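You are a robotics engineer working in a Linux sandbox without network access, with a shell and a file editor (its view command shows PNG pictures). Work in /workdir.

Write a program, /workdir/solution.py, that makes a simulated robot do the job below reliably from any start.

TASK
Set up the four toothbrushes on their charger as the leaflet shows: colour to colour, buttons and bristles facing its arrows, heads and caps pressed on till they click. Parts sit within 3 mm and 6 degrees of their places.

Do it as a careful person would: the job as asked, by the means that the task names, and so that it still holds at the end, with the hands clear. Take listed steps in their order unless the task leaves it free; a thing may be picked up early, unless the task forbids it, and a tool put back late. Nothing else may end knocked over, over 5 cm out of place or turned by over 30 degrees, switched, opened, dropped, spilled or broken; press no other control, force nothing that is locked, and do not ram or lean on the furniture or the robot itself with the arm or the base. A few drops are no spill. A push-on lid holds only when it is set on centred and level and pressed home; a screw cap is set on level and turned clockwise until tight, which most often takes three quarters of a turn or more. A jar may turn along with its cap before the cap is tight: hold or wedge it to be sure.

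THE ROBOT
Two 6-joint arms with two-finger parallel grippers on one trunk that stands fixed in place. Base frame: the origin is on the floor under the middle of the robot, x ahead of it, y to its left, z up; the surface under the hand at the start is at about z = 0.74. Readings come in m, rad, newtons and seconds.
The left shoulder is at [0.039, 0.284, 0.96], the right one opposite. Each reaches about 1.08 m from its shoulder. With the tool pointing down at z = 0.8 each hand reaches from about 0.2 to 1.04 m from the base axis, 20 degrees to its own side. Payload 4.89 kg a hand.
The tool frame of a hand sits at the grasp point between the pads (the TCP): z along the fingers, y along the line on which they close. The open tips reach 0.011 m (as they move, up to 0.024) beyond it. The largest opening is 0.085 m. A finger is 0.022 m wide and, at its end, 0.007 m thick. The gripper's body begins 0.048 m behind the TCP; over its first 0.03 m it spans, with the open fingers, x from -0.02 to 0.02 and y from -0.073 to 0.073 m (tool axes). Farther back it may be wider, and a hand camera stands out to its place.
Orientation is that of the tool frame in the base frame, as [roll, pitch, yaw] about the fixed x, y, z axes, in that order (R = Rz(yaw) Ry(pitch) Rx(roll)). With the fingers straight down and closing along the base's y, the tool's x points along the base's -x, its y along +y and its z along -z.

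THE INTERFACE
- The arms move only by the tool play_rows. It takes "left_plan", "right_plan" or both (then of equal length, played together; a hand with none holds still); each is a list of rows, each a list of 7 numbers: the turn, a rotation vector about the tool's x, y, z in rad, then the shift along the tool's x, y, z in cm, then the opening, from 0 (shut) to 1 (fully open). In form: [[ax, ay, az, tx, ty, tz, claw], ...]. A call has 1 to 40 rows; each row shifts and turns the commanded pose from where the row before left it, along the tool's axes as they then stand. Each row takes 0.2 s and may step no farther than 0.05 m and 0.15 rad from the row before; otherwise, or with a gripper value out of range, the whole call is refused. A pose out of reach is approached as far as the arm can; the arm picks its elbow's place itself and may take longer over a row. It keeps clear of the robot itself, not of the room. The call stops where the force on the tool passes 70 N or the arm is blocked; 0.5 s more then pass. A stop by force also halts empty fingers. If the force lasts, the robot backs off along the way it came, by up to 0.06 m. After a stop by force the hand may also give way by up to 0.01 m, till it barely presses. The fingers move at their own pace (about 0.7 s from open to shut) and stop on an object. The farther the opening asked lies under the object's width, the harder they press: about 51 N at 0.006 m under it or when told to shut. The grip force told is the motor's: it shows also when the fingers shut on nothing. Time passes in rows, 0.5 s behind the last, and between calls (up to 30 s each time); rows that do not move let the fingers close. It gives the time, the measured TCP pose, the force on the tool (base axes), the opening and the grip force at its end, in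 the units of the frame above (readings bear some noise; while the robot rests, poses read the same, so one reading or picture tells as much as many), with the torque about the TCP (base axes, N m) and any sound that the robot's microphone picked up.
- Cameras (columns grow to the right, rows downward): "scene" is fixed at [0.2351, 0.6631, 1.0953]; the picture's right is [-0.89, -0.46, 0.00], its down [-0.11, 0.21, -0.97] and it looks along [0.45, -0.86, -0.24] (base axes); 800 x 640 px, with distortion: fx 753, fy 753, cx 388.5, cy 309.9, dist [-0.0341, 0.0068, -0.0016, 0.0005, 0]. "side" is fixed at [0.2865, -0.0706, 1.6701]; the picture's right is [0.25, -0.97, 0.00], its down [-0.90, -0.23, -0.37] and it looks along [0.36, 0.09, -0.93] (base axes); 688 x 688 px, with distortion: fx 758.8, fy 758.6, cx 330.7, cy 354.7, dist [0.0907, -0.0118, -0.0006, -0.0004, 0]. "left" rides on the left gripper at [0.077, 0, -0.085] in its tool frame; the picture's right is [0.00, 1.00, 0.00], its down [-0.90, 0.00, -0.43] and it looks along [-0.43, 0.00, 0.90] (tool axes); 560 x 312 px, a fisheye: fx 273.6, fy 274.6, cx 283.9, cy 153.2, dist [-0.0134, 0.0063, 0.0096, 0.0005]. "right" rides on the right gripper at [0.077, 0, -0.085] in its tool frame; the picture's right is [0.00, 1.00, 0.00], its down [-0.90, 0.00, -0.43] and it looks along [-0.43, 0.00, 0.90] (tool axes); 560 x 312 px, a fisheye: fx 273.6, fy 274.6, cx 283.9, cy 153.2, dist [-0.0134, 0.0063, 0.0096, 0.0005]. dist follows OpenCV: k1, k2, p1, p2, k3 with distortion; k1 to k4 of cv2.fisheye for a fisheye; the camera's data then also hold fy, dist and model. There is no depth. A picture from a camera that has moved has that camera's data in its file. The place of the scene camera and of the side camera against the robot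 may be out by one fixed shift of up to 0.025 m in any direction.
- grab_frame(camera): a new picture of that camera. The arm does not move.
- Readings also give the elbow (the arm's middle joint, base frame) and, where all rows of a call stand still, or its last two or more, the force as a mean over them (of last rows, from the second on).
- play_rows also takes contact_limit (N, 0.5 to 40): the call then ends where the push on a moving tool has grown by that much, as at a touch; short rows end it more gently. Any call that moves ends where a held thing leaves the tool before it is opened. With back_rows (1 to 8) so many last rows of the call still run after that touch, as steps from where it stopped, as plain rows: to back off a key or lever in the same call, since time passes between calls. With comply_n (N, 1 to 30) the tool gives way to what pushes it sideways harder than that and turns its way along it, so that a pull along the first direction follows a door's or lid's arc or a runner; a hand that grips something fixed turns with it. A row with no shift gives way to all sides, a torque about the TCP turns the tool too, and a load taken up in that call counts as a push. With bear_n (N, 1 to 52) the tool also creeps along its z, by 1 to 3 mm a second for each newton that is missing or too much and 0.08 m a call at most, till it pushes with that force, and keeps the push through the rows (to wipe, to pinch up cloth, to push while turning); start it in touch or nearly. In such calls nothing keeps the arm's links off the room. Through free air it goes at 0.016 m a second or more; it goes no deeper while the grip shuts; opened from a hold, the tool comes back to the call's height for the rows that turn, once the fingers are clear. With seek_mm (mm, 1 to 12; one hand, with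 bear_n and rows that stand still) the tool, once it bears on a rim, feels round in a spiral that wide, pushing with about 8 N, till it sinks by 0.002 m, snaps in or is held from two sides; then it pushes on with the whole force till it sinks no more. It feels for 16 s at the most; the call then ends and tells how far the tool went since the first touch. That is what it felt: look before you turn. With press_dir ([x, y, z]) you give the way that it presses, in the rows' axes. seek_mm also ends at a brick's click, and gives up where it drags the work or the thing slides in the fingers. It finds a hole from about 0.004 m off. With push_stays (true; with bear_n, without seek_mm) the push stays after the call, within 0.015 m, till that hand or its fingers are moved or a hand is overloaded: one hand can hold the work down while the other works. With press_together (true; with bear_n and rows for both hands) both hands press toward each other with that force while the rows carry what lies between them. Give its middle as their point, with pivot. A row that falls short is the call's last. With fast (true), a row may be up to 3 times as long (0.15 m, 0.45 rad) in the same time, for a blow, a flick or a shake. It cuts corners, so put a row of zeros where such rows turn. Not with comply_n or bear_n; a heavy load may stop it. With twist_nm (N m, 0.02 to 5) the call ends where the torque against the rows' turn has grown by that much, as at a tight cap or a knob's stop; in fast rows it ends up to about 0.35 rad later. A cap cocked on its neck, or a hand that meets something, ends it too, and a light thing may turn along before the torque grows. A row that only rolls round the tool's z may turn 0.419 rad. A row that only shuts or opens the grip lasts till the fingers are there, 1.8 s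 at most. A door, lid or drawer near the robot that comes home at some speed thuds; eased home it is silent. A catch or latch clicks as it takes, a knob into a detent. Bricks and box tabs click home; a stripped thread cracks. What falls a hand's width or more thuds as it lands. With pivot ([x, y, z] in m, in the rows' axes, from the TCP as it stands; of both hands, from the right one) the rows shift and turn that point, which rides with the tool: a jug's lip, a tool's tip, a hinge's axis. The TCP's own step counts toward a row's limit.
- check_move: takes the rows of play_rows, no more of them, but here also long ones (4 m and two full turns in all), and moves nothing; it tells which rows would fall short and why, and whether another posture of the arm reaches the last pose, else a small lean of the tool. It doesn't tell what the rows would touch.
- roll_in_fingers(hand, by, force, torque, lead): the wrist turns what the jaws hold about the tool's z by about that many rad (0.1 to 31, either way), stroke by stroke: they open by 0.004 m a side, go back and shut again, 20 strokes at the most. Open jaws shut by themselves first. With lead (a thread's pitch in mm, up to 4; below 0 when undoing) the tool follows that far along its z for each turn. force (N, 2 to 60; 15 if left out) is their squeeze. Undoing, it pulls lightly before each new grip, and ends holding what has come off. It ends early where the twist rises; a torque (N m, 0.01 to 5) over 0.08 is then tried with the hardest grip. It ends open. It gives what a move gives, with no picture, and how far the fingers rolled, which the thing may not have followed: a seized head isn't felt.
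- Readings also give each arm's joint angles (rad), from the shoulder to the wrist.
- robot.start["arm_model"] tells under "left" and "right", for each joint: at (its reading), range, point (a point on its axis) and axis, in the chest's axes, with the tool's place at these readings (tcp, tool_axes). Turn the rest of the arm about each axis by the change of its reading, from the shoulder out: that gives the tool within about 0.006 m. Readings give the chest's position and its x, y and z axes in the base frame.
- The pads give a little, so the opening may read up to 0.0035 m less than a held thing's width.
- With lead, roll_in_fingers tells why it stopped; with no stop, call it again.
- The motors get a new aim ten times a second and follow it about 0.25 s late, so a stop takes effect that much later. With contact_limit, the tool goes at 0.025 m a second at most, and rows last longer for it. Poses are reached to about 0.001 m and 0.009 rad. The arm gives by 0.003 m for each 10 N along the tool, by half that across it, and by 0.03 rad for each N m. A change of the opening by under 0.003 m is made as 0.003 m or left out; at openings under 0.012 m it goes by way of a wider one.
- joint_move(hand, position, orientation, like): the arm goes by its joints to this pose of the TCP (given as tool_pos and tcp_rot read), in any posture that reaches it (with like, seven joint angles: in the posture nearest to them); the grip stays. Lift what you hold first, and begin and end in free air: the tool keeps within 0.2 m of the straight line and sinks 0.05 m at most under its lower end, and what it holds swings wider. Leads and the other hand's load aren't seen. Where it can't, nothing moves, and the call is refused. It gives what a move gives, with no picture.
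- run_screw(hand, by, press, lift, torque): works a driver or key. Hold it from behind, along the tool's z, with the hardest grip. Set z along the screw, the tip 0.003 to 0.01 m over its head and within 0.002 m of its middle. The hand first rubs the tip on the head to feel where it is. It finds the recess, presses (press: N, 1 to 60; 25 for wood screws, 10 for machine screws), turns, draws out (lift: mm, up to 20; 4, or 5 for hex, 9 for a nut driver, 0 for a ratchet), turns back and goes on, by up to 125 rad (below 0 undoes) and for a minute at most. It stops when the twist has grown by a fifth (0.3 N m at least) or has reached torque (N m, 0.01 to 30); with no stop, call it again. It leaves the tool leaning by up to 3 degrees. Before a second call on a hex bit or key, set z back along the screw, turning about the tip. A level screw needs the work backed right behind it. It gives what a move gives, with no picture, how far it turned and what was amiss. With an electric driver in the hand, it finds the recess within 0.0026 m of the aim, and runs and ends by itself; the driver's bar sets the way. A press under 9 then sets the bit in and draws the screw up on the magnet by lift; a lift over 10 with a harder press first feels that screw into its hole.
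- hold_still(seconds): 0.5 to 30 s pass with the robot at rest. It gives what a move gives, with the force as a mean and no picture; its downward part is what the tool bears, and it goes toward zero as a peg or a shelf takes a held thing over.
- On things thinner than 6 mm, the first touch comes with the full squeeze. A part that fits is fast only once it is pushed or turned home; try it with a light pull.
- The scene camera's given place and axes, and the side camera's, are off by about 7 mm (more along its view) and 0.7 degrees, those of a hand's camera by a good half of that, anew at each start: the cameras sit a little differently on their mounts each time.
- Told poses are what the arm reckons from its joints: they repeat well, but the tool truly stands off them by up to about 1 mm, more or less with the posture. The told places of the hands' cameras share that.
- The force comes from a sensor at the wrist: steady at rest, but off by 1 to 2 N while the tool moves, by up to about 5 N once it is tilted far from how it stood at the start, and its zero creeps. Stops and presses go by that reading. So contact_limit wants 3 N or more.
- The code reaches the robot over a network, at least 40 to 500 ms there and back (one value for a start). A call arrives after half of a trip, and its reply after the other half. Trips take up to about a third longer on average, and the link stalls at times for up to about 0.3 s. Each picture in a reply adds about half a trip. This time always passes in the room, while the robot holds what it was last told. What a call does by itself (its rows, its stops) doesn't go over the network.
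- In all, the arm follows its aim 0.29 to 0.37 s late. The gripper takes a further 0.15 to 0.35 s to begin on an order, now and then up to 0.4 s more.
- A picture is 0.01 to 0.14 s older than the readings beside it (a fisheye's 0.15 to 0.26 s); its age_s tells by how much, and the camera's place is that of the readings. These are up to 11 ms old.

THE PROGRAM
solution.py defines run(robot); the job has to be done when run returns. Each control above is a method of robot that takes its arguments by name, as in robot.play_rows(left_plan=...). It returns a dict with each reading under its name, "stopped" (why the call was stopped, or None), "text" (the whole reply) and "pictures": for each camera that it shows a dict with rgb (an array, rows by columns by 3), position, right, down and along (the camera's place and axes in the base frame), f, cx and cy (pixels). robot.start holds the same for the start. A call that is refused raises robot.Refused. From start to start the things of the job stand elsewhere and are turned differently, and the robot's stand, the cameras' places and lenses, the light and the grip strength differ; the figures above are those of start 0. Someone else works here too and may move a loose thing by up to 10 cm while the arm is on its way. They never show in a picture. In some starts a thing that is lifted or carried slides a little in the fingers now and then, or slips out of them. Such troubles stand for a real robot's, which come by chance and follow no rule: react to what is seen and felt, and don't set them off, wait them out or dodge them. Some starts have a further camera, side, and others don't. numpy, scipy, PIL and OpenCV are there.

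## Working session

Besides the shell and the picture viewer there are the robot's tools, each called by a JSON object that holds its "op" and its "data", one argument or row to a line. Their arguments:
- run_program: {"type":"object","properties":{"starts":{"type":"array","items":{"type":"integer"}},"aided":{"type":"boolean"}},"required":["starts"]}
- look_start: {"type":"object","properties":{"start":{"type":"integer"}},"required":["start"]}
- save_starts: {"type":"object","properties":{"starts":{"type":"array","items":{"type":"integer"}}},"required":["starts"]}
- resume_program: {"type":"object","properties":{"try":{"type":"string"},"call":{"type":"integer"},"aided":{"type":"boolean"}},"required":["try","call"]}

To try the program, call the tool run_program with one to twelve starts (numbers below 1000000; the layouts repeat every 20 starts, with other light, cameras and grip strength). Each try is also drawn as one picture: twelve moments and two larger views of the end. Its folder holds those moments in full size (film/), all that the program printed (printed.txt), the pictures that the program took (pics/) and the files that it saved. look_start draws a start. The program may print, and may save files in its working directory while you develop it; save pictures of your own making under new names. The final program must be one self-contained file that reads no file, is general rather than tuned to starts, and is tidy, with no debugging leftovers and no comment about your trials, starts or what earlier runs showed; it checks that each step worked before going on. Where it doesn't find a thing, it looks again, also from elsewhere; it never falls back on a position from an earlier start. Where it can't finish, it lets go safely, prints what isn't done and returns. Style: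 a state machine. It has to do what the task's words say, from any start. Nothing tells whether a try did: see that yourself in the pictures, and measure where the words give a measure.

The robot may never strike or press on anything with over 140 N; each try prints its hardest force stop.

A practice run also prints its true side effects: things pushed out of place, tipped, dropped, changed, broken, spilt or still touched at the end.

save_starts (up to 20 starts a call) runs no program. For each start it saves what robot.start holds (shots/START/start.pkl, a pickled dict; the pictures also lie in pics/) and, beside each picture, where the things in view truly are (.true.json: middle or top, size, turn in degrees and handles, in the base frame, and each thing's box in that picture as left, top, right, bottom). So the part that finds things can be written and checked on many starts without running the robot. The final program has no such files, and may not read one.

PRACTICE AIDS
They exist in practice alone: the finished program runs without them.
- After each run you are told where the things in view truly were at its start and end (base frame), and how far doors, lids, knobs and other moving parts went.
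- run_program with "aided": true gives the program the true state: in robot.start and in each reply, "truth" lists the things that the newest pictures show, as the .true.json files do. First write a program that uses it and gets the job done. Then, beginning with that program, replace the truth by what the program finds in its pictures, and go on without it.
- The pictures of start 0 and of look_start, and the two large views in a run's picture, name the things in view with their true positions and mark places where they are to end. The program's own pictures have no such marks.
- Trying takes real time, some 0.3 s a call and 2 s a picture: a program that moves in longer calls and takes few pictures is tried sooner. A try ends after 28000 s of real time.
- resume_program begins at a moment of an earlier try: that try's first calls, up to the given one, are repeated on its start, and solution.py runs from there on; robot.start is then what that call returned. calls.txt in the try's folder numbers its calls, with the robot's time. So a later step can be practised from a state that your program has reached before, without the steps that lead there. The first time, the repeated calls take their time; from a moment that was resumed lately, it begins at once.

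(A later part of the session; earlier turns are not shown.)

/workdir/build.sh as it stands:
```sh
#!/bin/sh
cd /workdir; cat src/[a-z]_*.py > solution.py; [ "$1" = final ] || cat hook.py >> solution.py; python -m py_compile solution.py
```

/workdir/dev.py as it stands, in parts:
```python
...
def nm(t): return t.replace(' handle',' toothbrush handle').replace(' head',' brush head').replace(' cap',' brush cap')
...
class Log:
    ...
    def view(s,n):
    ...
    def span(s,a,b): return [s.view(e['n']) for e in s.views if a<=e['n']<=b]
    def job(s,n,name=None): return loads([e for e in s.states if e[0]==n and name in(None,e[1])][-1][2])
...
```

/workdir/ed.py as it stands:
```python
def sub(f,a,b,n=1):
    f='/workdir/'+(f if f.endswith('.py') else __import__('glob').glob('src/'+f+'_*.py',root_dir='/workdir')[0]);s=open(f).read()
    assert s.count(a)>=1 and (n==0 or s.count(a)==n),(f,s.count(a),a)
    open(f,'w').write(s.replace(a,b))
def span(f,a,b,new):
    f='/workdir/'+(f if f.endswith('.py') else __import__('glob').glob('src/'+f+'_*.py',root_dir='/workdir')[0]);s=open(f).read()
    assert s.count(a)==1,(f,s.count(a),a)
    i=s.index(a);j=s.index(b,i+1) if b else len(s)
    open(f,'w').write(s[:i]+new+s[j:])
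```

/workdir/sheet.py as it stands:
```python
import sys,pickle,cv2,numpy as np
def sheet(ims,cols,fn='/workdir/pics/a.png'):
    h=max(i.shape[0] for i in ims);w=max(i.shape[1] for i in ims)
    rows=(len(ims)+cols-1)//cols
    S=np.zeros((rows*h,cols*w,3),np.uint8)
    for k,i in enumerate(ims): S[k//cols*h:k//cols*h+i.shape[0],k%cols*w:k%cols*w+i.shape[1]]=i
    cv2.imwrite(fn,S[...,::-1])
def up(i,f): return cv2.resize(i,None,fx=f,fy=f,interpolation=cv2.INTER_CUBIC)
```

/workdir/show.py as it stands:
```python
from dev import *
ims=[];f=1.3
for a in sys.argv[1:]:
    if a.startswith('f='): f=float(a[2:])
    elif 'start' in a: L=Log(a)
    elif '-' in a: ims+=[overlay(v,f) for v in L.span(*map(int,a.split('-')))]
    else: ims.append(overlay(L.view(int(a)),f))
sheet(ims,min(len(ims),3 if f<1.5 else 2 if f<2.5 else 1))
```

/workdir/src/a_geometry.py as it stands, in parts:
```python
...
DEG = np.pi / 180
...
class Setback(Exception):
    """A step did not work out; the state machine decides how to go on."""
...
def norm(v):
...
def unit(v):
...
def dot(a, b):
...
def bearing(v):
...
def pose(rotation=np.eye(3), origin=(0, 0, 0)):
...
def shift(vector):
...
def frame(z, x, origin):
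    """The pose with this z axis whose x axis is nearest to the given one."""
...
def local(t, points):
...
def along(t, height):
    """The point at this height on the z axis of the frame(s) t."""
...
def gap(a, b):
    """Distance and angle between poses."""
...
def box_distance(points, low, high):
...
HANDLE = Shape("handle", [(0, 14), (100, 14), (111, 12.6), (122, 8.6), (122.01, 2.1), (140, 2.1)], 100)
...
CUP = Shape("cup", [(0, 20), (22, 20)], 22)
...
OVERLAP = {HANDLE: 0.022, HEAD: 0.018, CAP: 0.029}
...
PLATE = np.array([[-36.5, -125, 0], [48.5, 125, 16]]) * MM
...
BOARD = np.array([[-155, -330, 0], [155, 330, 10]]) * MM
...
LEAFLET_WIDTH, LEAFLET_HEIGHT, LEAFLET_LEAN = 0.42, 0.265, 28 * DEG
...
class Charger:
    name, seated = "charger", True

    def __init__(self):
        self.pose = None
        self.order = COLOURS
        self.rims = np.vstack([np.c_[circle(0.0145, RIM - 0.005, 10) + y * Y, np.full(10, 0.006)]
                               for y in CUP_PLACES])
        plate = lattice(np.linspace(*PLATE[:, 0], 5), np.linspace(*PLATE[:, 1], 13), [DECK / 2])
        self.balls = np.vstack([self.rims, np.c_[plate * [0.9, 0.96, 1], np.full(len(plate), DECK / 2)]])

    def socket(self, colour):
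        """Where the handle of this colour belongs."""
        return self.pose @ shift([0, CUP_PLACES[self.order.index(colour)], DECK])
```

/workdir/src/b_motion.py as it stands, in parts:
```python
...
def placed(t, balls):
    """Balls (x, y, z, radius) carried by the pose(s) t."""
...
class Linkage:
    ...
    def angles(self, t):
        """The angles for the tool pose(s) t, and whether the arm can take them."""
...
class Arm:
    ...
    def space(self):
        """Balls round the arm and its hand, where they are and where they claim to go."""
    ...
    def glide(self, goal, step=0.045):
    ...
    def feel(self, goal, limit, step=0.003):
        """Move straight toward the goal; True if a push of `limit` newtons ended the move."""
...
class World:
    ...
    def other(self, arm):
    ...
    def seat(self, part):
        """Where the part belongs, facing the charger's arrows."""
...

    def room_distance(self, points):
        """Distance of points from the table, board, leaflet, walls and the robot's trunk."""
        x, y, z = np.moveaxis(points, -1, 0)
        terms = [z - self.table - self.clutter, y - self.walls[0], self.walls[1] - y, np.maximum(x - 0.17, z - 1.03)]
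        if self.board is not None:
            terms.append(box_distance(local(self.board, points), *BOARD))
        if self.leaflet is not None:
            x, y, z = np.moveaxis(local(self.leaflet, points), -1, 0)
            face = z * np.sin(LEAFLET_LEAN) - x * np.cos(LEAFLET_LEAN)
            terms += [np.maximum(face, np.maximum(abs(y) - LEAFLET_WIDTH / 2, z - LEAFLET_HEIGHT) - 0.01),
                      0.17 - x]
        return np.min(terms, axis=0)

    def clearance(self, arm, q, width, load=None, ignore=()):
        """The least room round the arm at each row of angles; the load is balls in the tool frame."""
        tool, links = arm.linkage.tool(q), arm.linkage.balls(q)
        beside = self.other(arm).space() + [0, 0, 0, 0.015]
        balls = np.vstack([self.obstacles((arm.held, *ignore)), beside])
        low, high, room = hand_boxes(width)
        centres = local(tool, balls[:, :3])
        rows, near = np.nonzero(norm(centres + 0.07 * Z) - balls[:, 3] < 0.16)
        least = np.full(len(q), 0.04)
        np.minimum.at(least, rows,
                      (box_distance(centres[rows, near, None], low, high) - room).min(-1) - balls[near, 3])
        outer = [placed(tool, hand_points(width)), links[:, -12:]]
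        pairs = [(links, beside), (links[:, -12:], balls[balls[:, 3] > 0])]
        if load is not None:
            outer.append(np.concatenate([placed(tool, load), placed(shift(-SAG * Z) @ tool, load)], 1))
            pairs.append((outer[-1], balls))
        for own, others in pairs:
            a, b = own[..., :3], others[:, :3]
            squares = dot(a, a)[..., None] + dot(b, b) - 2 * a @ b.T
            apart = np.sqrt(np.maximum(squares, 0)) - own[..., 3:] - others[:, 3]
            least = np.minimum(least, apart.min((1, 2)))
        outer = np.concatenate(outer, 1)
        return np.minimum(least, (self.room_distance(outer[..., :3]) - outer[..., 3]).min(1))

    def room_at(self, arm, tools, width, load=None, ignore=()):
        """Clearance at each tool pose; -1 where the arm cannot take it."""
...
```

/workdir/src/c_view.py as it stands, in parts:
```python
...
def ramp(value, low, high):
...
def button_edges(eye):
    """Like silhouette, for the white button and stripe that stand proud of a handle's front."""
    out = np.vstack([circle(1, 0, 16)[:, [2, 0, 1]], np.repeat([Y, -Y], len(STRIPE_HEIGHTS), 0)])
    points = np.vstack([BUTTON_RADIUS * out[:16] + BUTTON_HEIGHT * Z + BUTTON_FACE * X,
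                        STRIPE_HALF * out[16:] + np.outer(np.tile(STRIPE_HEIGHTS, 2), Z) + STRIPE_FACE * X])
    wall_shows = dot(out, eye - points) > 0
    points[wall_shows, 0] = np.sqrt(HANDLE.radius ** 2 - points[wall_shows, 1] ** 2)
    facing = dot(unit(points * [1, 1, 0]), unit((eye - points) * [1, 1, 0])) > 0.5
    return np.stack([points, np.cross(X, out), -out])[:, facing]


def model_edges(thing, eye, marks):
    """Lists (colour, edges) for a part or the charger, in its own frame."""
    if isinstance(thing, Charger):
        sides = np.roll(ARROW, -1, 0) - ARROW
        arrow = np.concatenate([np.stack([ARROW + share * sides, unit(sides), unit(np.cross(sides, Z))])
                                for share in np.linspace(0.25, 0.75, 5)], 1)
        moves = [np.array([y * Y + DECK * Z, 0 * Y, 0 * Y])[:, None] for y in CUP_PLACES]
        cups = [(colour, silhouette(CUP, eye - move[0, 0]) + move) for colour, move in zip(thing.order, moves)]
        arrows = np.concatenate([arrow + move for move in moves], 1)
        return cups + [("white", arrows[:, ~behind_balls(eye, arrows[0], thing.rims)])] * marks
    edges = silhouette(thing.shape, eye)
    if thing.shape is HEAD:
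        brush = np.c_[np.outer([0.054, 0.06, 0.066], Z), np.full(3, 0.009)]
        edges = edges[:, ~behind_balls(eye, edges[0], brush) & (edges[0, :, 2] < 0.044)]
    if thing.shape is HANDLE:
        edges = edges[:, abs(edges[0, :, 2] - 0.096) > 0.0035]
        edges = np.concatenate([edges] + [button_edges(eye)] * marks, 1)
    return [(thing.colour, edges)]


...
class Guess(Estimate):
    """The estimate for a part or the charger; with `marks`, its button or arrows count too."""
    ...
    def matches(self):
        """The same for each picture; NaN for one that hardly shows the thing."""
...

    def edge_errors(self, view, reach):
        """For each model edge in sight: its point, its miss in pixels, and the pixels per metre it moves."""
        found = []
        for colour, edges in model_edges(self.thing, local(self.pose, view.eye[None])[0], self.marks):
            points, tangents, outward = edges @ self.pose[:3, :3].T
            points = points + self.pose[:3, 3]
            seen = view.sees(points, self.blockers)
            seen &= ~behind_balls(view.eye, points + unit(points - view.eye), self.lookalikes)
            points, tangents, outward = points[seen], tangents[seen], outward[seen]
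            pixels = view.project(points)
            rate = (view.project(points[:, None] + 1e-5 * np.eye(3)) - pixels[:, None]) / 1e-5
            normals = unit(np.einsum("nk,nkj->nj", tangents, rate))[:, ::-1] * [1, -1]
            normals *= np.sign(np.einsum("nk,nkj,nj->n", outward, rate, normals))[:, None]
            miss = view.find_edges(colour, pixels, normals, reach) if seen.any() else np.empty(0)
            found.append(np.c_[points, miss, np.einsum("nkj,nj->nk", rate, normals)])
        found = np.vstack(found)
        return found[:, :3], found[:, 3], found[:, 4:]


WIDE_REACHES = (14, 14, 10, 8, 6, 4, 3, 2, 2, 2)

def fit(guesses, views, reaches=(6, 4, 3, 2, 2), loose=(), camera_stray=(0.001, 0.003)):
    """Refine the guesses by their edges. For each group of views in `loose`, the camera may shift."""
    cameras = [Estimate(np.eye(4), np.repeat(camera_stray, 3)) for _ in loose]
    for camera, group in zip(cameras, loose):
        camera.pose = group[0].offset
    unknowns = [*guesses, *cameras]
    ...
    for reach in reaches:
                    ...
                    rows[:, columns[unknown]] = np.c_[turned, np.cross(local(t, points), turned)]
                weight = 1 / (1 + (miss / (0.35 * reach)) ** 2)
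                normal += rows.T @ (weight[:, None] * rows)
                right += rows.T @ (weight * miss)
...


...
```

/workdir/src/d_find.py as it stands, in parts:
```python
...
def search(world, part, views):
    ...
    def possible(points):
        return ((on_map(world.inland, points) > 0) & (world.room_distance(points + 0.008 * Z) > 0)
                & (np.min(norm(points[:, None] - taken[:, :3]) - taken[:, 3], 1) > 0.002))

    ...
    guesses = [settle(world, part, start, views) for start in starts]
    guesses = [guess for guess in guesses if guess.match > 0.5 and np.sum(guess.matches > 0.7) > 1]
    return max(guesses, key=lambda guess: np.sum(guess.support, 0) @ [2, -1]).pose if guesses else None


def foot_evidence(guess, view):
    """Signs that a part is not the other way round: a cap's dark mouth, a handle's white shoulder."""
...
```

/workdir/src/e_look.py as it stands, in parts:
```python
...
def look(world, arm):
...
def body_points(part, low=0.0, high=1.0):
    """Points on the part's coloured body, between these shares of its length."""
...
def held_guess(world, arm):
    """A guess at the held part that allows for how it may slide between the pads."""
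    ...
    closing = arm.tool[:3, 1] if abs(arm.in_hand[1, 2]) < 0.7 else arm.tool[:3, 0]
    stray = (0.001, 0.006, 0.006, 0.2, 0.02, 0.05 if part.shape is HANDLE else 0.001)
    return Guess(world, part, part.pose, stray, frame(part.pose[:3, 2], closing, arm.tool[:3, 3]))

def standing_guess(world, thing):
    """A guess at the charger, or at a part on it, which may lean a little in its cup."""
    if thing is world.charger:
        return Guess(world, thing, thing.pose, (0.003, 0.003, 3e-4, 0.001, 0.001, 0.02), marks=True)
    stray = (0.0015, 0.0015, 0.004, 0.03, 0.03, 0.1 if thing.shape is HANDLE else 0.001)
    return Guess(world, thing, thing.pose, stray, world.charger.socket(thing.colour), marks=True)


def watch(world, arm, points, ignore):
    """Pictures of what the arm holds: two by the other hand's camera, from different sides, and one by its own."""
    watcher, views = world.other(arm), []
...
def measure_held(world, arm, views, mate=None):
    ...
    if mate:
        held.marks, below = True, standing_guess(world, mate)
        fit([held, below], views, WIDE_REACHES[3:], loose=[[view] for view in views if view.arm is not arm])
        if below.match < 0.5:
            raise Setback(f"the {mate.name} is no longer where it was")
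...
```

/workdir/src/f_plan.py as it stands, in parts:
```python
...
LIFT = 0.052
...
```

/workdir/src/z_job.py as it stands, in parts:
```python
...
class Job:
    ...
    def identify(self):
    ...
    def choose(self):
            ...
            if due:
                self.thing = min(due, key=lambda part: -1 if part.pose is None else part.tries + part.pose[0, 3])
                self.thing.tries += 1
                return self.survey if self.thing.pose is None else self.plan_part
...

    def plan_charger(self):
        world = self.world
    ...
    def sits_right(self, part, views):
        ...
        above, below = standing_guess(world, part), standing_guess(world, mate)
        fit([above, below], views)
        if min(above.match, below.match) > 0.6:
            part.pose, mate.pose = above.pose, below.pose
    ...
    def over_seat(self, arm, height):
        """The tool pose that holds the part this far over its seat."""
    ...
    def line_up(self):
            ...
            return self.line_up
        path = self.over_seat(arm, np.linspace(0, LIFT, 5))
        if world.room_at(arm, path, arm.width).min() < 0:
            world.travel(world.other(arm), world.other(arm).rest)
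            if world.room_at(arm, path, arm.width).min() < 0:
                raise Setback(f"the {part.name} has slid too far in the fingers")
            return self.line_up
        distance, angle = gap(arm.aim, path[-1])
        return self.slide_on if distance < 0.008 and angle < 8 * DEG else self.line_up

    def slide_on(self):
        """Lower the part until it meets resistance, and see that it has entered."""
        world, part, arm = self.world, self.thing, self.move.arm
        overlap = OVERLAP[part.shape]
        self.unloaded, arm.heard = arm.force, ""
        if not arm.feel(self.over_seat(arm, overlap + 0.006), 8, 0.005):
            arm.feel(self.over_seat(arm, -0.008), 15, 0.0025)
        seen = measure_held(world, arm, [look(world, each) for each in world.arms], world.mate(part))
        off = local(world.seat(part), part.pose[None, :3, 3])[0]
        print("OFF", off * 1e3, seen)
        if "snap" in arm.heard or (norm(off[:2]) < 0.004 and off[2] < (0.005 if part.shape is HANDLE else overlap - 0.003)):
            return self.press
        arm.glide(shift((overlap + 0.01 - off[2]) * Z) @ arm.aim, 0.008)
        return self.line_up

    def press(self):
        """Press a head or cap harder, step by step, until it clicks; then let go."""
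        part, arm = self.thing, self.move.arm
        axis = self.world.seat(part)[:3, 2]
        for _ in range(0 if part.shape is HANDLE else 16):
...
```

```bash
cd /workdir && cat > seg <<'E'
#!/bin/sh
awk -v a=$2 -v b=$3 '{n=substr($1,2)+0} n>=a && n<=b' /workdir/runs/$1/trace.txt | cut -c1-${4:-190}
E
chmod +x seg; ./seg 008_start0 50 62; ./seg 008_start0 184 218; echo; ./seg 008_start1 432 470; ./seg 008_start2 98 108
```

```text
[50 100s]    fit calibrate 0.99 moved 0.5 0.2 charger [0.5335 0.0085 0.769 ] tilt 0.2 yaw -39.4 | err [ 0.5 -0.5 -0. ] T 0 -39.0
[50 100s] identify cpu 5 
[50 100s]    fit settle_charger 1.0 moved 0.2 0.4 charger [0.5334 0.0084 0.7691] tilt 0.6 yaw -39.4 | err [ 0.4 -0.6  0.1] T 0 -39.0
[50 100s]    fit settle_charger 1.0 moved 0.2 0.0 charger [0.5333 0.0084 0.7691] tilt 0.0 yaw -39.4 | err [ 0.3 -0.6  0.1] T 0 -39.0
[50 100s] choose cpu 23 None
[50 100s] plan_charger cpu 23 
[50 100s] pick cpu 23 charger [0.5334 0.0084 0.7691] tilt 0.6 yaw -39.4 | err [ 0.4 -0.6  0.1] T 0 -39.0
[50 100s]    plan right stage cost 1.44 w 0.039 at [ 0.  0. 43.] pick z [ 0.01  0.01 -1.  ] x [-0.63 -0.77 -0.01] place z [ 0.  0. -1.] x [-1.  0.  0.] [ 0.44  -0.04   0.783]
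[53 124s]    fit pick [0.97] moved 0.7 0.0 charger [0.5335 0.0088 0.7685] tilt 0.6 yaw -39.4 | err [ 0.5 -0.2 -0.5] T 0 -39.0
[57 133s]       right z 0.8398 F [-0. -0.  0.] w 0.0 stopped in row 6 (right hand): the held   
[57 133s] SETBACK the right arm stopped on its way: stopped in row 6 (right hand): the held thing left the tool; the commanded pose is now the measured one
[57 133s]    NOTE pick: the right arm stopped on its way: stopped in row 6 (right hand): the held thing left the tool; the commanded pose is now the measured one
[57 133s] recover cpu 23 
[58 135s] survey cpu 23 
[187 422s] pick cpu 69 blue handle [0.6873 0.1653 0.8204] tilt 0.1 yaw -64.9 | err [-0.7  0.3  0.4] T 0 -65.0
[187 422s]    plan left seat cost 0.66 w 0.028 at [  0.  -0. 111.] pick z [ 0. -0. -1.] x [-0.08 -1.    0.  ] place z [-0. -0. -1.] x [-0.5  -0.87  0.  ] [0.44  0.049 0.867]
[189 427s]    fit pick [0.69] moved 0.3 0.1 blue handle [0.6877 0.1653 0.8203] tilt 0.1 yaw -64.9 | err [-0.3  0.3  0.3] T 0 -65.0
[193 436s] line_up cpu 69 
[199 451s]    fit measure_held [0.98 0.84 0.74] moved 1.8 3.4 blue handle [0.4402 0.05   0.8778] tilt 0.5 yaw -86.8 | err [-0.8  0.   0.8] T 0 -89.0
[199 451s]    fit measure_held [0.98 0.97 0.99] moved 0.1 0.0 charger [ 0.4336 -0.0407  0.7588] tilt 0.0 yaw -90.1 | err [-0.4  0.3 -0.2] T 0 -90.0
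[199 451s] slide_on cpu 70 
[200 454s]       left z 0.8958 F [-1. -0. -0.] w 0.0277   
[201 458s]       left z 0.8681 F [-1.  0.  1.] w 0.0277 stopped in row 15 (left hand): the force  
[203 458s]    fit measure_held [0.68 0.8 ] moved 23.6 13.6 blue handle [0.4438 0.0543 0.8287] tilt 13.2 yaw -93.7 | err [3.8 5.3 2.7] T 0 -92.0
[203 458s]    fit measure_held [0.98 0.97] moved 0.2 0.0 charger [ 0.4337 -0.0409  0.7588] tilt 0.0 yaw -90.1 | err [-0.3  0.1 -0.2] T 0 -90.0
[203 458s]    NOTE OFF [-14.29825982 -17.28796852   4.80920968] True
[204 462s]       left z 0.8949 F [-0. -0. -1.] w 0.0277   
[204 462s] line_up cpu 71 
[210 476s]    fit measure_held [0.95 0.92 0.58] moved 23.3 13.5 blue handle [0.4358 0.0431 0.8767] tilt 13.0 yaw -87.5 | err [-0.2  0.1 -0.3] T 13 -89.0
[210 476s]    fit measure_held [0.99 0.94 0.81] moved 0.2 0.1 charger [ 0.4337 -0.0407  0.7587] tilt 0.0 yaw -90.0 | err [-0.3  0.3 -0.3] T 0 -90.0
[211 481s] line_up cpu 72 
[217 495s]    fit measure_held [0.99 0.89 0.74] moved 1.6 1.0 blue handle [0.4395 0.0496 0.8783] tilt 0.7 yaw -89.4 | err [-0.5  0.6  0.3] T 0 -93.0
[217 495s]    fit measure_held [0.98 1.   0.96] moved 0.0 0.0 charger [ 0.4337 -0.0407  0.7587] tilt 0.1 yaw -90.1 | err [-0.3  0.3 -0.3] T 0 -90.0
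[218 501s] line_up cpu 74 

[434 992s] pick cpu 142 orange head [ 0.6378 -0.4392  0.7854] tilt 0.0 yaw -54.4 | err [-0.2  0.8  0.4] T 0 -56.0
[434 992s]    plan right seat cost 0.06 w 0.01 at [ 0.  0. 65.] pick z [-0. -0. -1.] x [-0.81 -0.58  0.  ] place z [-0. -0. -1.] x [-1. -0.  0.] [ 0.48  -0.13   0.943]
[437 999s]    fit pick [1.] moved 0.2 0.0 orange head [ 0.6377 -0.4394  0.7854] tilt 0.0 yaw -54.4 | err [-0.3  0.6  0.4] T 0 -56.0
[441 1007s] line_up cpu 142 
[447 1026s]    fit measure_held [1.   1.   0.95] moved 1.0 0.2 orange head [ 0.4799 -0.13    0.9655] tilt 0.6 yaw -90.0 | err [-0.1 -0.   0.5] T 0 -90.0
[447 1026s]    fit measure_held [1.   0.88 0.36] moved 1.3 1.1 orange handle [ 0.4796 -0.1302  0.827 ] tilt 1.0 yaw -92.7 | err [-0.4 -0.2  1. ] T 0 -90.0
[448 1030s] line_up cpu 144 
[454 1045s]    fit measure_held [1. 1. 1.] moved 0.5 0.5 orange head [ 0.4805 -0.128   0.9658] tilt 1.2 yaw -90.0 | err [-0.5  0.   0.8] T 1 -90.0
[454 1045s]    fit measure_held [1.   0.91 0.38] moved 0.5 2.3 orange handle [ 0.4796 -0.1304  0.8272] tilt 1.2 yaw -95.0 | err [-0.4 -0.4  1.2] T 0 -90.0
[455 1049s] line_up cpu 145 
[460 1063s]    fit measure_held [1. 1. 1.] moved 0.1 0.6 orange head [ 0.4801 -0.1279  0.9659] tilt 1.2 yaw -90.0 | err [-0.9  0.1  0.9] T 1 -90.0
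[460 1063s]    fit measure_held [0.97 0.9  0.38] moved 0.4 0.4 orange handle [ 0.4794 -0.1303  0.8274] tilt 1.3 yaw -95.4 | err [-0.6 -0.3  1.4] T 0 -90.0
[461 1068s] line_up cpu 147 
[467 1083s]    fit measure_held [1. 1. 1.] moved 1.6 0.9 orange head [ 0.4798 -0.1283  0.9661] tilt 0.8 yaw -90.0 | err [-1.2  0.7  1.1] T 1 -90.0
[467 1083s]    fit measure_held [0.97 0.89 0.44] moved 0.8 1.4 orange handle [ 0.479  -0.1297  0.8279] tilt 1.5 yaw -94.1 | err [-1.   0.3  1.9] T 0 -90.0
[468 1087s] line_up cpu 149 
[468 1087s] SETBACK the orange head does not go on
[468 1087s]    NOTE line_up: the orange head does not go on
[468 1087s] recover cpu 149 
[469 1088s] set_down cpu 149 
[98 225s]    fit pick [0.94] moved 0.1 0.0 orange handle [0.6856 0.2599 0.8207] tilt 0.1 yaw -130.7 | err [-0.4 -0.1  0.7] T 0 -131.0
[102 233s] line_up cpu 46 
[108 249s]    fit measure_held [1.   0.88 0.98] moved 1.2 0.5 orange handle [0.5209 0.0293 0.878 ] tilt 0.6 yaw -90.1 | err [-0.1 -0.7  1. ] T 1 -90.0
[108 249s]    fit measure_held [0.93 0.98 0.99] moved 0.2 0.0 charger [0.5145 0.0001 0.7592] tilt 0.0 yaw -89.7 | err [0.5 0.1 0.2] T 0 -90.0
```

```bash
cd /workdir && ./py show.py f=1.8 008_start1 441-447 008_start0 202 008_start2 440-447
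```

```text
(no output)
```

View /workdir/pics/a.png

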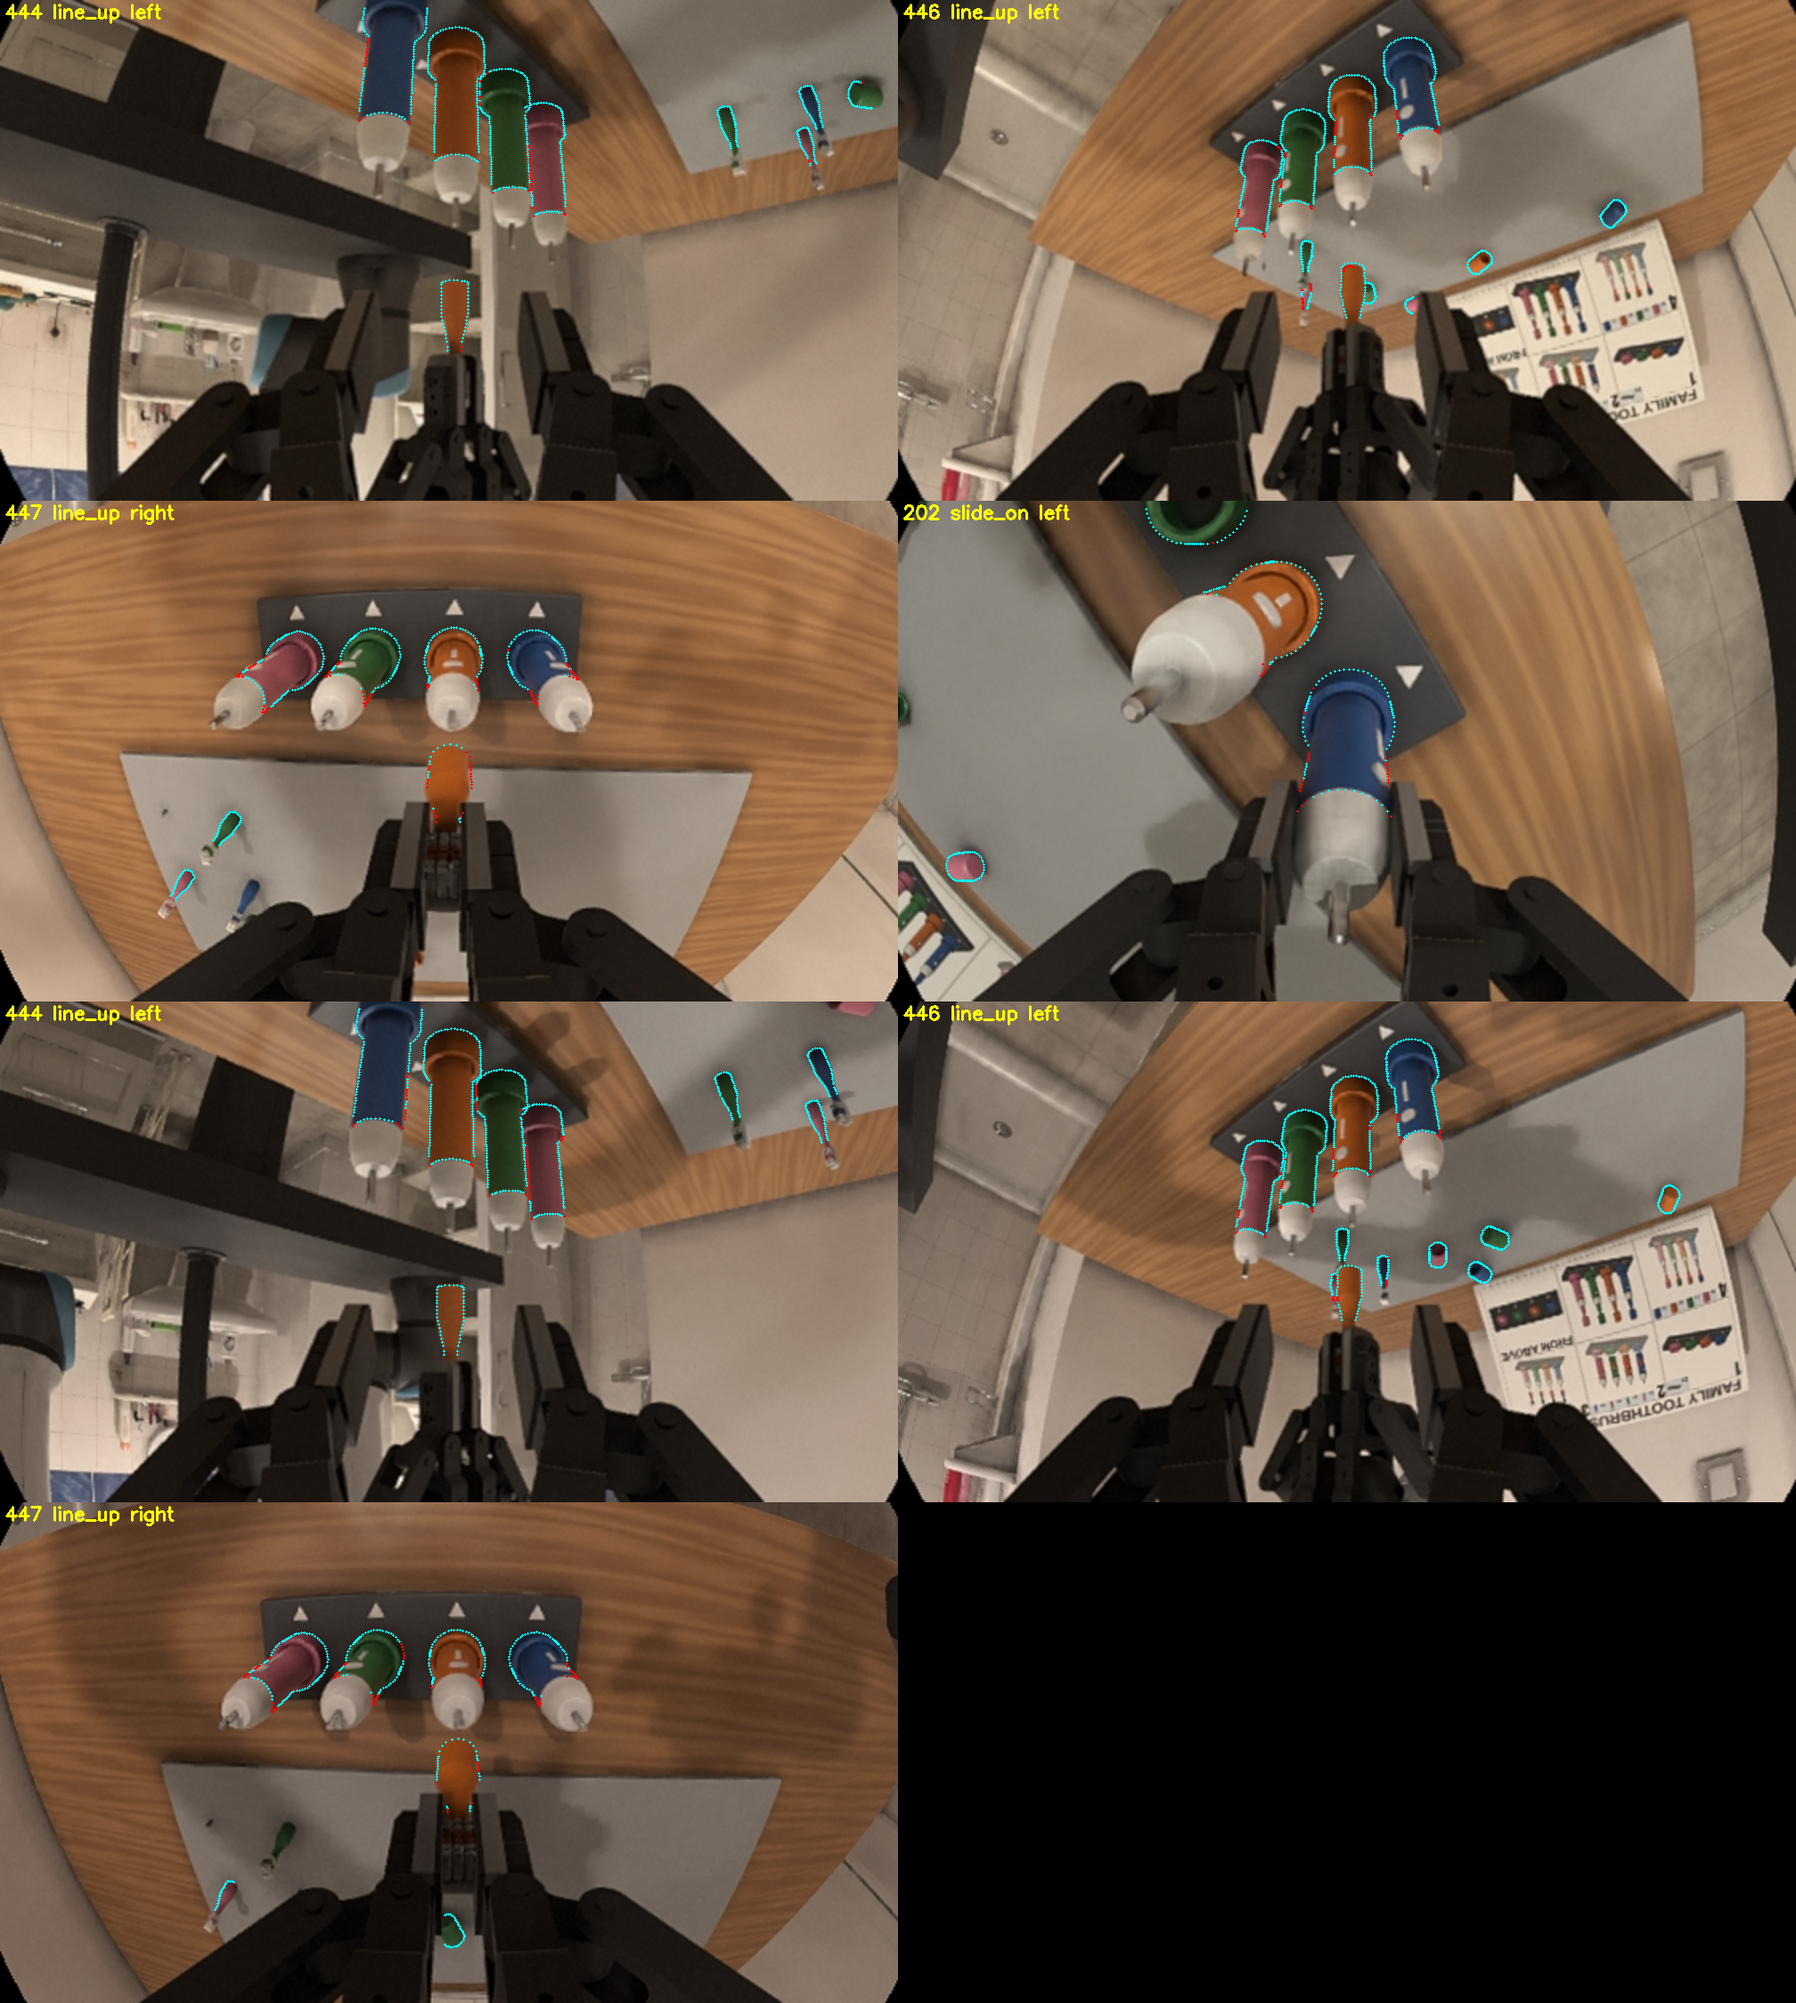

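```bash
cd /workdir && ./seg 008_start2 222 231; ./seg 008_start2 280 322 | grep -v charger
```

```text
[223 543s] pick cpu 69 pink handle [0.7369 0.3389 0.8205] tilt 0.0 yaw -105.8 | err [-0.1 -0.1  0.5] T 0 -106.0
[223 543s]    plan left seat cost 0.26 w 0.028 at [ -0.  -0. 111.] pick z [-0.  0. -1.] x [-0.96  0.27  0.  ] place z [-0. -0. -1.] x [-1.   -0.01  0.  ] [ 0.521 -0.09   0.867]
[225 548s]    fit pick [0.93] moved 0.3 0.1 pink handle [0.7369 0.3393 0.8206] tilt 0.1 yaw -105.8 | err [-0.1  0.3  0.6] T 0 -106.0
[229 558s] line_up cpu 69 
[230 561s]       left z 0.919 F [0. 0. 0.] w 0.0 stopped in row 14 (left hand): the held   
[230 561s] SETBACK the left arm stopped on its way: stopped in row 14 (left hand): the held thing left the tool; the commanded pose is now the measured one
[230 561s]    NOTE line_up: the left arm stopped on its way: stopped in row 14 (left hand): the held thing left the tool; the commanded pose is now the measured one
[230 561s] recover cpu 69 
[231 563s] survey cpu 69 
[280 680s]    fit measure_held [0.67 0.82] moved 3.5 2.0 blue handle [0.5206 0.0918 0.8264] tilt 1.8 yaw -90.8 | err [0.6 1.8 0.4] T 0 -91.0
[280 680s]    NOTE OFF [-1.70782403 -3.14204471  0.375645  ] True
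[280 680s] press cpu 103 
[281 683s]       left z 0.8675 F [-0. -1.  0.] w 0.0275   
[282 684s]       left z 0.8676 F [-0. -1.  1.] w 0.0416   
[283 686s]       left z 0.9173 F [-0. -1. -0.] w 0.0416   
[283 686s] verify cpu 103 
[288 699s]    fit sits_right [0.83 0.85] moved 0.2 0.2 blue handle [0.5201 0.0897 0.8262] tilt 0.6 yaw -89.9 | err [ 0.1 -0.3  0.2] T 0 -91.0
[288 699s] choose cpu 103 blue handle [0.5201 0.0897 0.8262] tilt 0.6 yaw -89.9 | err [ 0.1 -0.3  0.2] T 0 -91.0
[288 699s] plan_part cpu 103 green handle [0.8366 0.3372 0.8205] tilt 0.0 yaw 89.8 | err [-0.4 -0.8  0.5] T 0 -41.0
[292 711s] pick cpu 105 green handle [0.8368 0.3373 0.8207] tilt 0.1 yaw -40.8 | err [-0.2 -0.7  0.7] T 0 -41.0
[292 711s]    plan left seat cost 0.59 w 0.028 at [  0.   0. 111.] pick z [ 0. -0. -1.] x [-0.98  0.19 -0.  ] place z [-0.  0. -1.] x [-0.5   0.86  0.  ] [ 0.521 -0.03   0.867]
[294 717s]    fit pick [0.72] moved 0.4 0.1 green handle [0.8369 0.3371 0.8207] tilt 0.2 yaw -40.8 | err [-0.1 -0.9  0.7] T 0 -41.0
[298 725s] line_up cpu 105 
[298 725s] SETBACK no clear way for the left arm
[298 725s]    NOTE line_up: no clear way for the left arm
[298 725s] recover cpu 105 
[299 727s] set_down cpu 105 
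[305 742s]    fit measure_held [0.97 1.   0.89] moved 0.9 0.4 green handle [0.5802 0.2994 0.8613] tilt 0.6 yaw -59.8 | err [ 0.2 -0.6  0.3] T 1 -60.0
[305 742s]    fit measure_held [0.97 1.   0.89] moved 0.9 0.4 green handle [0.5802 0.2994 0.8613] tilt 0.6 yaw -59.8 | err [ 0.2 -0.6  0.3] T 1 -60.0
[305 742s]    fit measure_held [0.97 1.   0.89] moved 0.9 0.4 green handle [0.5802 0.2994 0.8613] tilt 0.6 yaw -59.8 | err [ 0.2 -0.6  0.3] T 1 -60.0
[309 754s]       left z 0.8517 F [ 0. -1.  1.] w 0.0275 stopped in row 7 (left hand): the force   
[311 758s] plan_again cpu 106 
[311 758s] plan_part cpu 106 green handle [0.5799 0.2997 0.8102] tilt 0.2 yaw -60.2 | err [-0.1 -0.3  0.2] T 0 -60.0
[315 764s] pick cpu 108 green handle [0.5794 0.2995 0.8107] tilt 0.0 yaw -59.7 | err [-0.6 -0.5  0.7] T 0 -60.0
[315 764s]    plan left seat cost 0.62 w 0.028 at [  0.   0. 111.] pick z [ 0. -0. -1.] x [-0.87  0.5  -0.  ] place z [-0.  0. -1.] x [-0.5   0.86  0.  ] [ 0.521 -0.03   0.867]
[317 770s]    fit pick [0.81] moved 0.6 0.2 green handle [0.5798 0.2993 0.8106] tilt 0.2 yaw -59.7 | err [-0.2 -0.7  0.6] T 0 -60.0
[321 778s]       left z 0.9034 F [ 0. -0.  1.] w 0.0 stopped in row 8 (left hand): the held t  
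[321 778s] SETBACK the left arm stopped on its way: stopped in row 8 (left hand): the held thing left the tool; the commanded pose is now the measured one
[321 778s]    NOTE pick: the left arm stopped on its way: stopped in row 8 (left hand): the held thing left the tool; the commanded pose is now the measured one
[321 778s] recover cpu 108 
[322 780s] survey cpu 108 
```

```bash
cd /workdir && cat > t16.py <<'E'
from dev import *
j=Log('008_start2').job(298,'line_up');w=j.world;a=j.move.arm
goal=shift(LIFT*Z)@j.over_seat(a,0)
q,able=a.linkage.angles(np.array([a.aim,goal]));print(q.round(2),able,a.aim[:3,3],goal[:3,3])
load=placed(a.in_hand,a.held.balls)
print(w.clearance(a,q,a.width,load))
for e in (a.aim,goal): print(w.room_at(a,shift(np.outer(np.arange(0,.3,.02),Z))@e,a.width,load).round(3))
print(w.other(a).aim[:3,3],w.other(a).claims)
E
./py t16.py
```

```text
[[ 0.07  0.76  1.1  -0.   -0.    0.26]
 [-0.56  0.44  1.61  0.    0.    0.48]] [ True  True] [0.83665292 0.3372764  0.91351815] [ 0.52078573 -0.02965837  0.91917652]
[ 0.03457277 -0.00622293]
[ 0.035  0.04   0.04   0.04   0.04   0.04   0.04   0.04   0.04   0.04   0.04   0.04   0.04  -1.    -1.   ]
[-0.006  0.004  0.023  0.032  0.034  0.039  0.04   0.04   0.04   0.04   0.04   0.04   0.04   0.04   0.04 ]
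[ 0.330175 -0.299925  1.100175] []
```

```bash
cd /workdir && grep MISF runs/008*/trace.txt | cut -c1-200; cat >> t16.py <<'E'
for p in w.parts.values(): print(p.name,p.pose[:3,3].round(3),p.seated)
print(np.round(w.pegs,3))
E
./py t16.py | tail -28
```

```text
runs/008_start2/trace.txt:[91 189s]       MISFOUND blue cap [ 0.8872 -0.0321  0.762 ] tilt 90.0 yaw 4.7 | err [-2.8 -1.1  0. ] T 89 -173.0
runs/008_start3/trace.txt:[90 180s]       MISFOUND pink head [ 0.864  -0.0752  0.8009] tilt 26.9 yaw 90.0 | err [235.  251.8  15.9] T 0 -141.0
[ 0.03457277 -0.00622293]
[ 0.035  0.04   0.04   0.04   0.04   0.04   0.04   0.04   0.04   0.04   0.04   0.04   0.04  -1.    -1.   ]
[-0.006  0.004  0.023  0.032  0.034  0.039  0.04   0.04   0.04   0.04   0.04   0.04   0.04   0.04   0.04 ]
[ 0.330175 -0.299925  1.100175] []
blue handle [0.52  0.089 0.756] True
orange handle [0.519 0.03  0.756] True
green handle [0.837 0.337 0.802] False
pink handle [0.602 0.047 0.753] False
blue head [ 0.779 -0.132  0.75 ] False
orange head [ 0.688 -0.221  0.75 ] False
green head [ 0.689 -0.131  0.75 ] False
pink head [ 0.778 -0.222  0.75 ] False
blue cap [ 0.874 -0.034  0.762] False
orange cap [0.865 0.272 0.762] False
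green cap [0.827 0.034 0.762] False
pink cap [ 0.816 -0.064  0.761] False
[[ 0.779 -0.132  0.75 ]
 [ 0.688 -0.221  0.75 ]
 [ 0.689 -0.131  0.75 ]
 [ 0.778 -0.222  0.75 ]
 [ 0.779 -0.132  0.75 ]
 [ 0.688 -0.221  0.75 ]
 [ 0.689 -0.131  0.75 ]
 [ 0.778 -0.222  0.75 ]
 [ 0.779 -0.132  0.75 ]
 [ 0.688 -0.221  0.75 ]
 [ 0.689 -0.131  0.75 ]
 [ 0.778 -0.222  0.75 ]]
```

```bash
cd /workdir && cat > t11.py <<'E'
from dev import *
import dev
L=Log(sys.argv[1]);n=int(sys.argv[2]);name=sys.argv[3]
j=L.job(n,'identify');w=j.world
n0=max(s[0] for s in L.states if s[1]=='survey' and s[0]<n)
j.views=[v for v in L.span(n0,n) if v.state=='survey']
for v in j.views: v.arm=[a for a in w.arms if a.name==v.arm.name][0]
s0=dev.settle;se=dev.search;G=[]
def settle(w,p,t,vs):
    g=s0(w,p,t,vs);G.append(g);return g
def search(w,p,vs):
    G.clear();r=se(w,p,vs)
    if p.name==name:
        print(p.name,j.views[-1].truth.get(nm(p.name),{}).get('centre'),None if r is None else along(r,p.shape.length/2))
        for g in G: c=along(g.pose,p.shape.length/2);print('  ',c.round(3),g.pose[:3,2].round(2),round(g.match,2),g.matches.round(2),np.sum(g.support,0),w.room_distance(c[None]).round(4))
    return r
dev.settle=settle;dev.search=search
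j.identify()
E
./py t11.py 008_start3 90 "pink head"
```

```text
pink head [0.629, -0.327, 0.785] [ 0.86395417 -0.07522322  0.80087479]
   [ 0.629 -0.356  0.756] [-0.01 -1.   -0.05] 0.45 [0.41  nan  nan 0.9  0.36  nan 0.23 0.35  nan 0.92 0.3   nan] [153 342] [0.0064]
   [ 0.864 -0.075  0.801] [ 0.45 -0.03  0.89] 0.81 [ nan 0.89 0.77 0.76 0.82  nan 0.87 0.87 0.81 0.67 0.83  nan] [389 481] [0.0024]
   [ 0.629 -0.328  0.785] [ 0. -0.  1.] 0.96 [0.81  nan  nan 1.   0.94  nan 1.   1.    nan 1.   1.    nan] [300 313] [0.0352]
```

```bash
cd /workdir && python - <<'E'
from ed import *
span('b','    def room_distance(','    def clearance(','''    def off_leaflet(self, points):
        """How far points lie in front of the leaflet, or beside or above it."""
        x, y, z = np.moveaxis(local(self.leaflet, points), -1, 0)
        face = z * np.sin(LEAFLET_LEAN) - x * np.cos(LEAFLET_LEAN)
        return np.maximum(face, np.maximum(abs(y) - LEAFLET_WIDTH / 2, z - LEAFLET_HEIGHT) - 0.01)

    def room_distance(self, points):
        """Distance of points from the table, board, leaflet, walls and the robot's trunk."""
        x, y, z = np.moveaxis(points, -1, 0)
        terms = [z - self.table - self.clutter, y - self.walls[0], self.walls[1] - y, np.maximum(x - 0.17, z - 1.03)]
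        if self.board is not None:
            terms.append(box_distance(local(self.board, points), *BOARD))
        if self.leaflet is not None:
            terms += [self.off_leaflet(points), 0.17 - local(self.leaflet, points)[..., 0]]
        return np.min(terms, axis=0)

''')
sub('b','''        beside = self.other(arm).space() + [0, 0, 0, 0.015]
''','''        beside = np.empty((0, 4)) if self.other(arm) in ignore else self.other(arm).space() + [0, 0, 0, 0.015]
''')
sub('b','apart.min((1, 2)))','apart.min((1, 2), initial=1))')
sub('d','''(world.room_distance(points + 0.008 * Z) > 0)
''','''(points[:, 2] > world.table) & (world.off_leaflet(points) > 0.007)
''')
sub('d','''    guesses = [guess for guess in guesses if guess.match > 0.5 and np.sum(guess.matches > 0.7) > 1]
    return max(guesses, key=lambda guess: np.sum(guess.support, 0) @ [2, -1]).pose if guesses else None
''','''    guesses = [guess for guess in guesses if guess.match > 0.5 and np.sum(guess.matches > 0.7) > 1
               and world.off_leaflet(along(guess.pose, half)[None])[0] > 0.007]
    best = max(guesses, key=lambda guess: guess.match - 0.4 / np.sum(guess.matches > 0.7), default=None)
    return best and best.pose
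''')
sub('c','''    facing = dot(unit(points * [1, 1, 0]), unit((eye - points) * [1, 1, 0])) > 0.5
    return np.stack([points, np.cross(X, out), -out])[:, facing]
''','''    facing = abs(bearing(eye)) < 42 * DEG
    return np.stack([points, np.cross(X, out), -out])[:, :len(points) * facing]
''')
sub('c','''                weight = 1 / (1 + (miss / (0.35 * reach)) ** 2)
''','''                weight = guess.trust(points, view) / (1 + (miss / (0.35 * reach)) ** 2)
''')
sub('c','''    def edge_errors(self''','''    def trust(self, points, view):
        """Seen nearly end-on, a glossy handle mirrors the table, and its edges mean little."""
        sine = norm(np.cross(unit(points - view.eye), self.pose[:3, 2]))
        return 0.02 + ramp(sine, 0.35, 0.7) ** 2 if self.thing.shape is HANDLE else 1

    def edge_errors(self''')
sub('a','name, seated = "charger", True','name, shape, seated = "charger", CUP, True')
sub('c','if isinstance(thing, Charger):','if thing.shape is CUP:')
span('e','def standing_guess','def watch','''def standing_guess(world, thing):
    """A guess at the charger, or at a part that stands upright on it."""
    if thing is world.charger:
        return Guess(world, thing, thing.pose, (0.003, 0.003, 3e-4, 0.001, 0.001, 0.02), marks=True)
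    start = frame(world.charger.pose[:3, 2], thing.pose[:3, 0], thing.pose[:3, 3])
    lean, turn = (0.005, 0.1) if thing.shape is HANDLE else (0.03, 0.001)
    return Guess(world, thing, start, (0.002, 0.002, 0.003, lean, lean, turn), start @ shift(thing.shape.coloured / 2 * Z))


''')
sub('e','''        held.marks, below = True, standing_guess(world, mate)
        fit([held, below], views, WIDE_REACHES[3:], loose=[[view] for view in views if view.arm is not arm])
''','''        below = standing_guess(world, mate)
        fit([held, below], views, WIDE_REACHES[3:], loose=[[view] for view in views])
''')
sub('e','0.2, 0.02, 0.05 if part.shape is HANDLE else 0.001)','0.2, 0.02, 0.001)')
sub('c','camera_stray=(0.001, 0.003)','camera_stray=(0.0007, 0.002)')
sub('z','''        fit([above, below], views)
''','''        above.marks = True
        fit([above, below], views)
''')
span('z','        path = self.over_seat(arm, np.linspace(0, LIFT, 5))','    def press(self)','''        path = self.over_seat(arm, np.linspace(0, LIFT, 5))
        if world.room_at(arm, path, arm.width, ignore=[world.other(arm)]).min() < 0:
            raise Setback(f"the {part.name} has slid too far in the fingers")
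        distance, angle = gap(arm.aim, path[-1])
        return self.slide_on if distance < 0.006 and angle < 4 * DEG else self.line_up

    def slide_on(self):
        """Lower the part until it meets resistance, and see that it has entered."""
        world, part, arm = self.world, self.thing, self.move.arm
        overlap = OVERLAP[part.shape]
        self.unloaded, arm.heard = arm.force, ""
        if not arm.feel(self.over_seat(arm, overlap + 0.006), 8, 0.005):
            arm.feel(self.over_seat(arm, -0.008), 15, 0.0025)
        height = local(world.seat(part), part.pose[None, :3, 3])[0, 2]
        entered = height < (0.004 if part.shape is HANDLE else overlap - 0.003)
        print("HEIGHT", height * 1e3)
        if entered and part.shape is not HANDLE:
            guess = held_guess(world, arm)
            fit([guess], [look(world, each) for each in world.arms])
            off = local(world.seat(part), guess.pose[None, :3, 3])[0]
            print("OFF", off * 1e3)
            entered = "snap" in arm.heard or (guess.match > 0.5 and norm(off[:2]) < 0.005)
        if entered:
            return self.press
        arm.glide(shift((overlap + 0.01 - height) * Z) @ arm.aim, 0.008)
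        return self.line_up

''')
sub('z','''                self.thing = min(due, key=lambda part: -1 if part.pose is None else part.tries + part.pose[0, 3])
''','''                self.thing = min(due, key=self.turn_of)
''')
sub('z','''    def plan_charger(self):''','''    def turn_of(self, part):
        """Lost parts come first, then those that lie on the charger, then the least tried and nearest."""
        if part.pose is None:
            return -np.inf
        over_plate = box_distance(local(self.world.charger.pose, body_points(part))[:, :2], *PLATE[:, :2]).min() < 0
        return part.tries - 3 * over_plate + part.pose[0, 3]

    def plan_charger(self):''')
E
./build.sh
```

```text
(no output)
```

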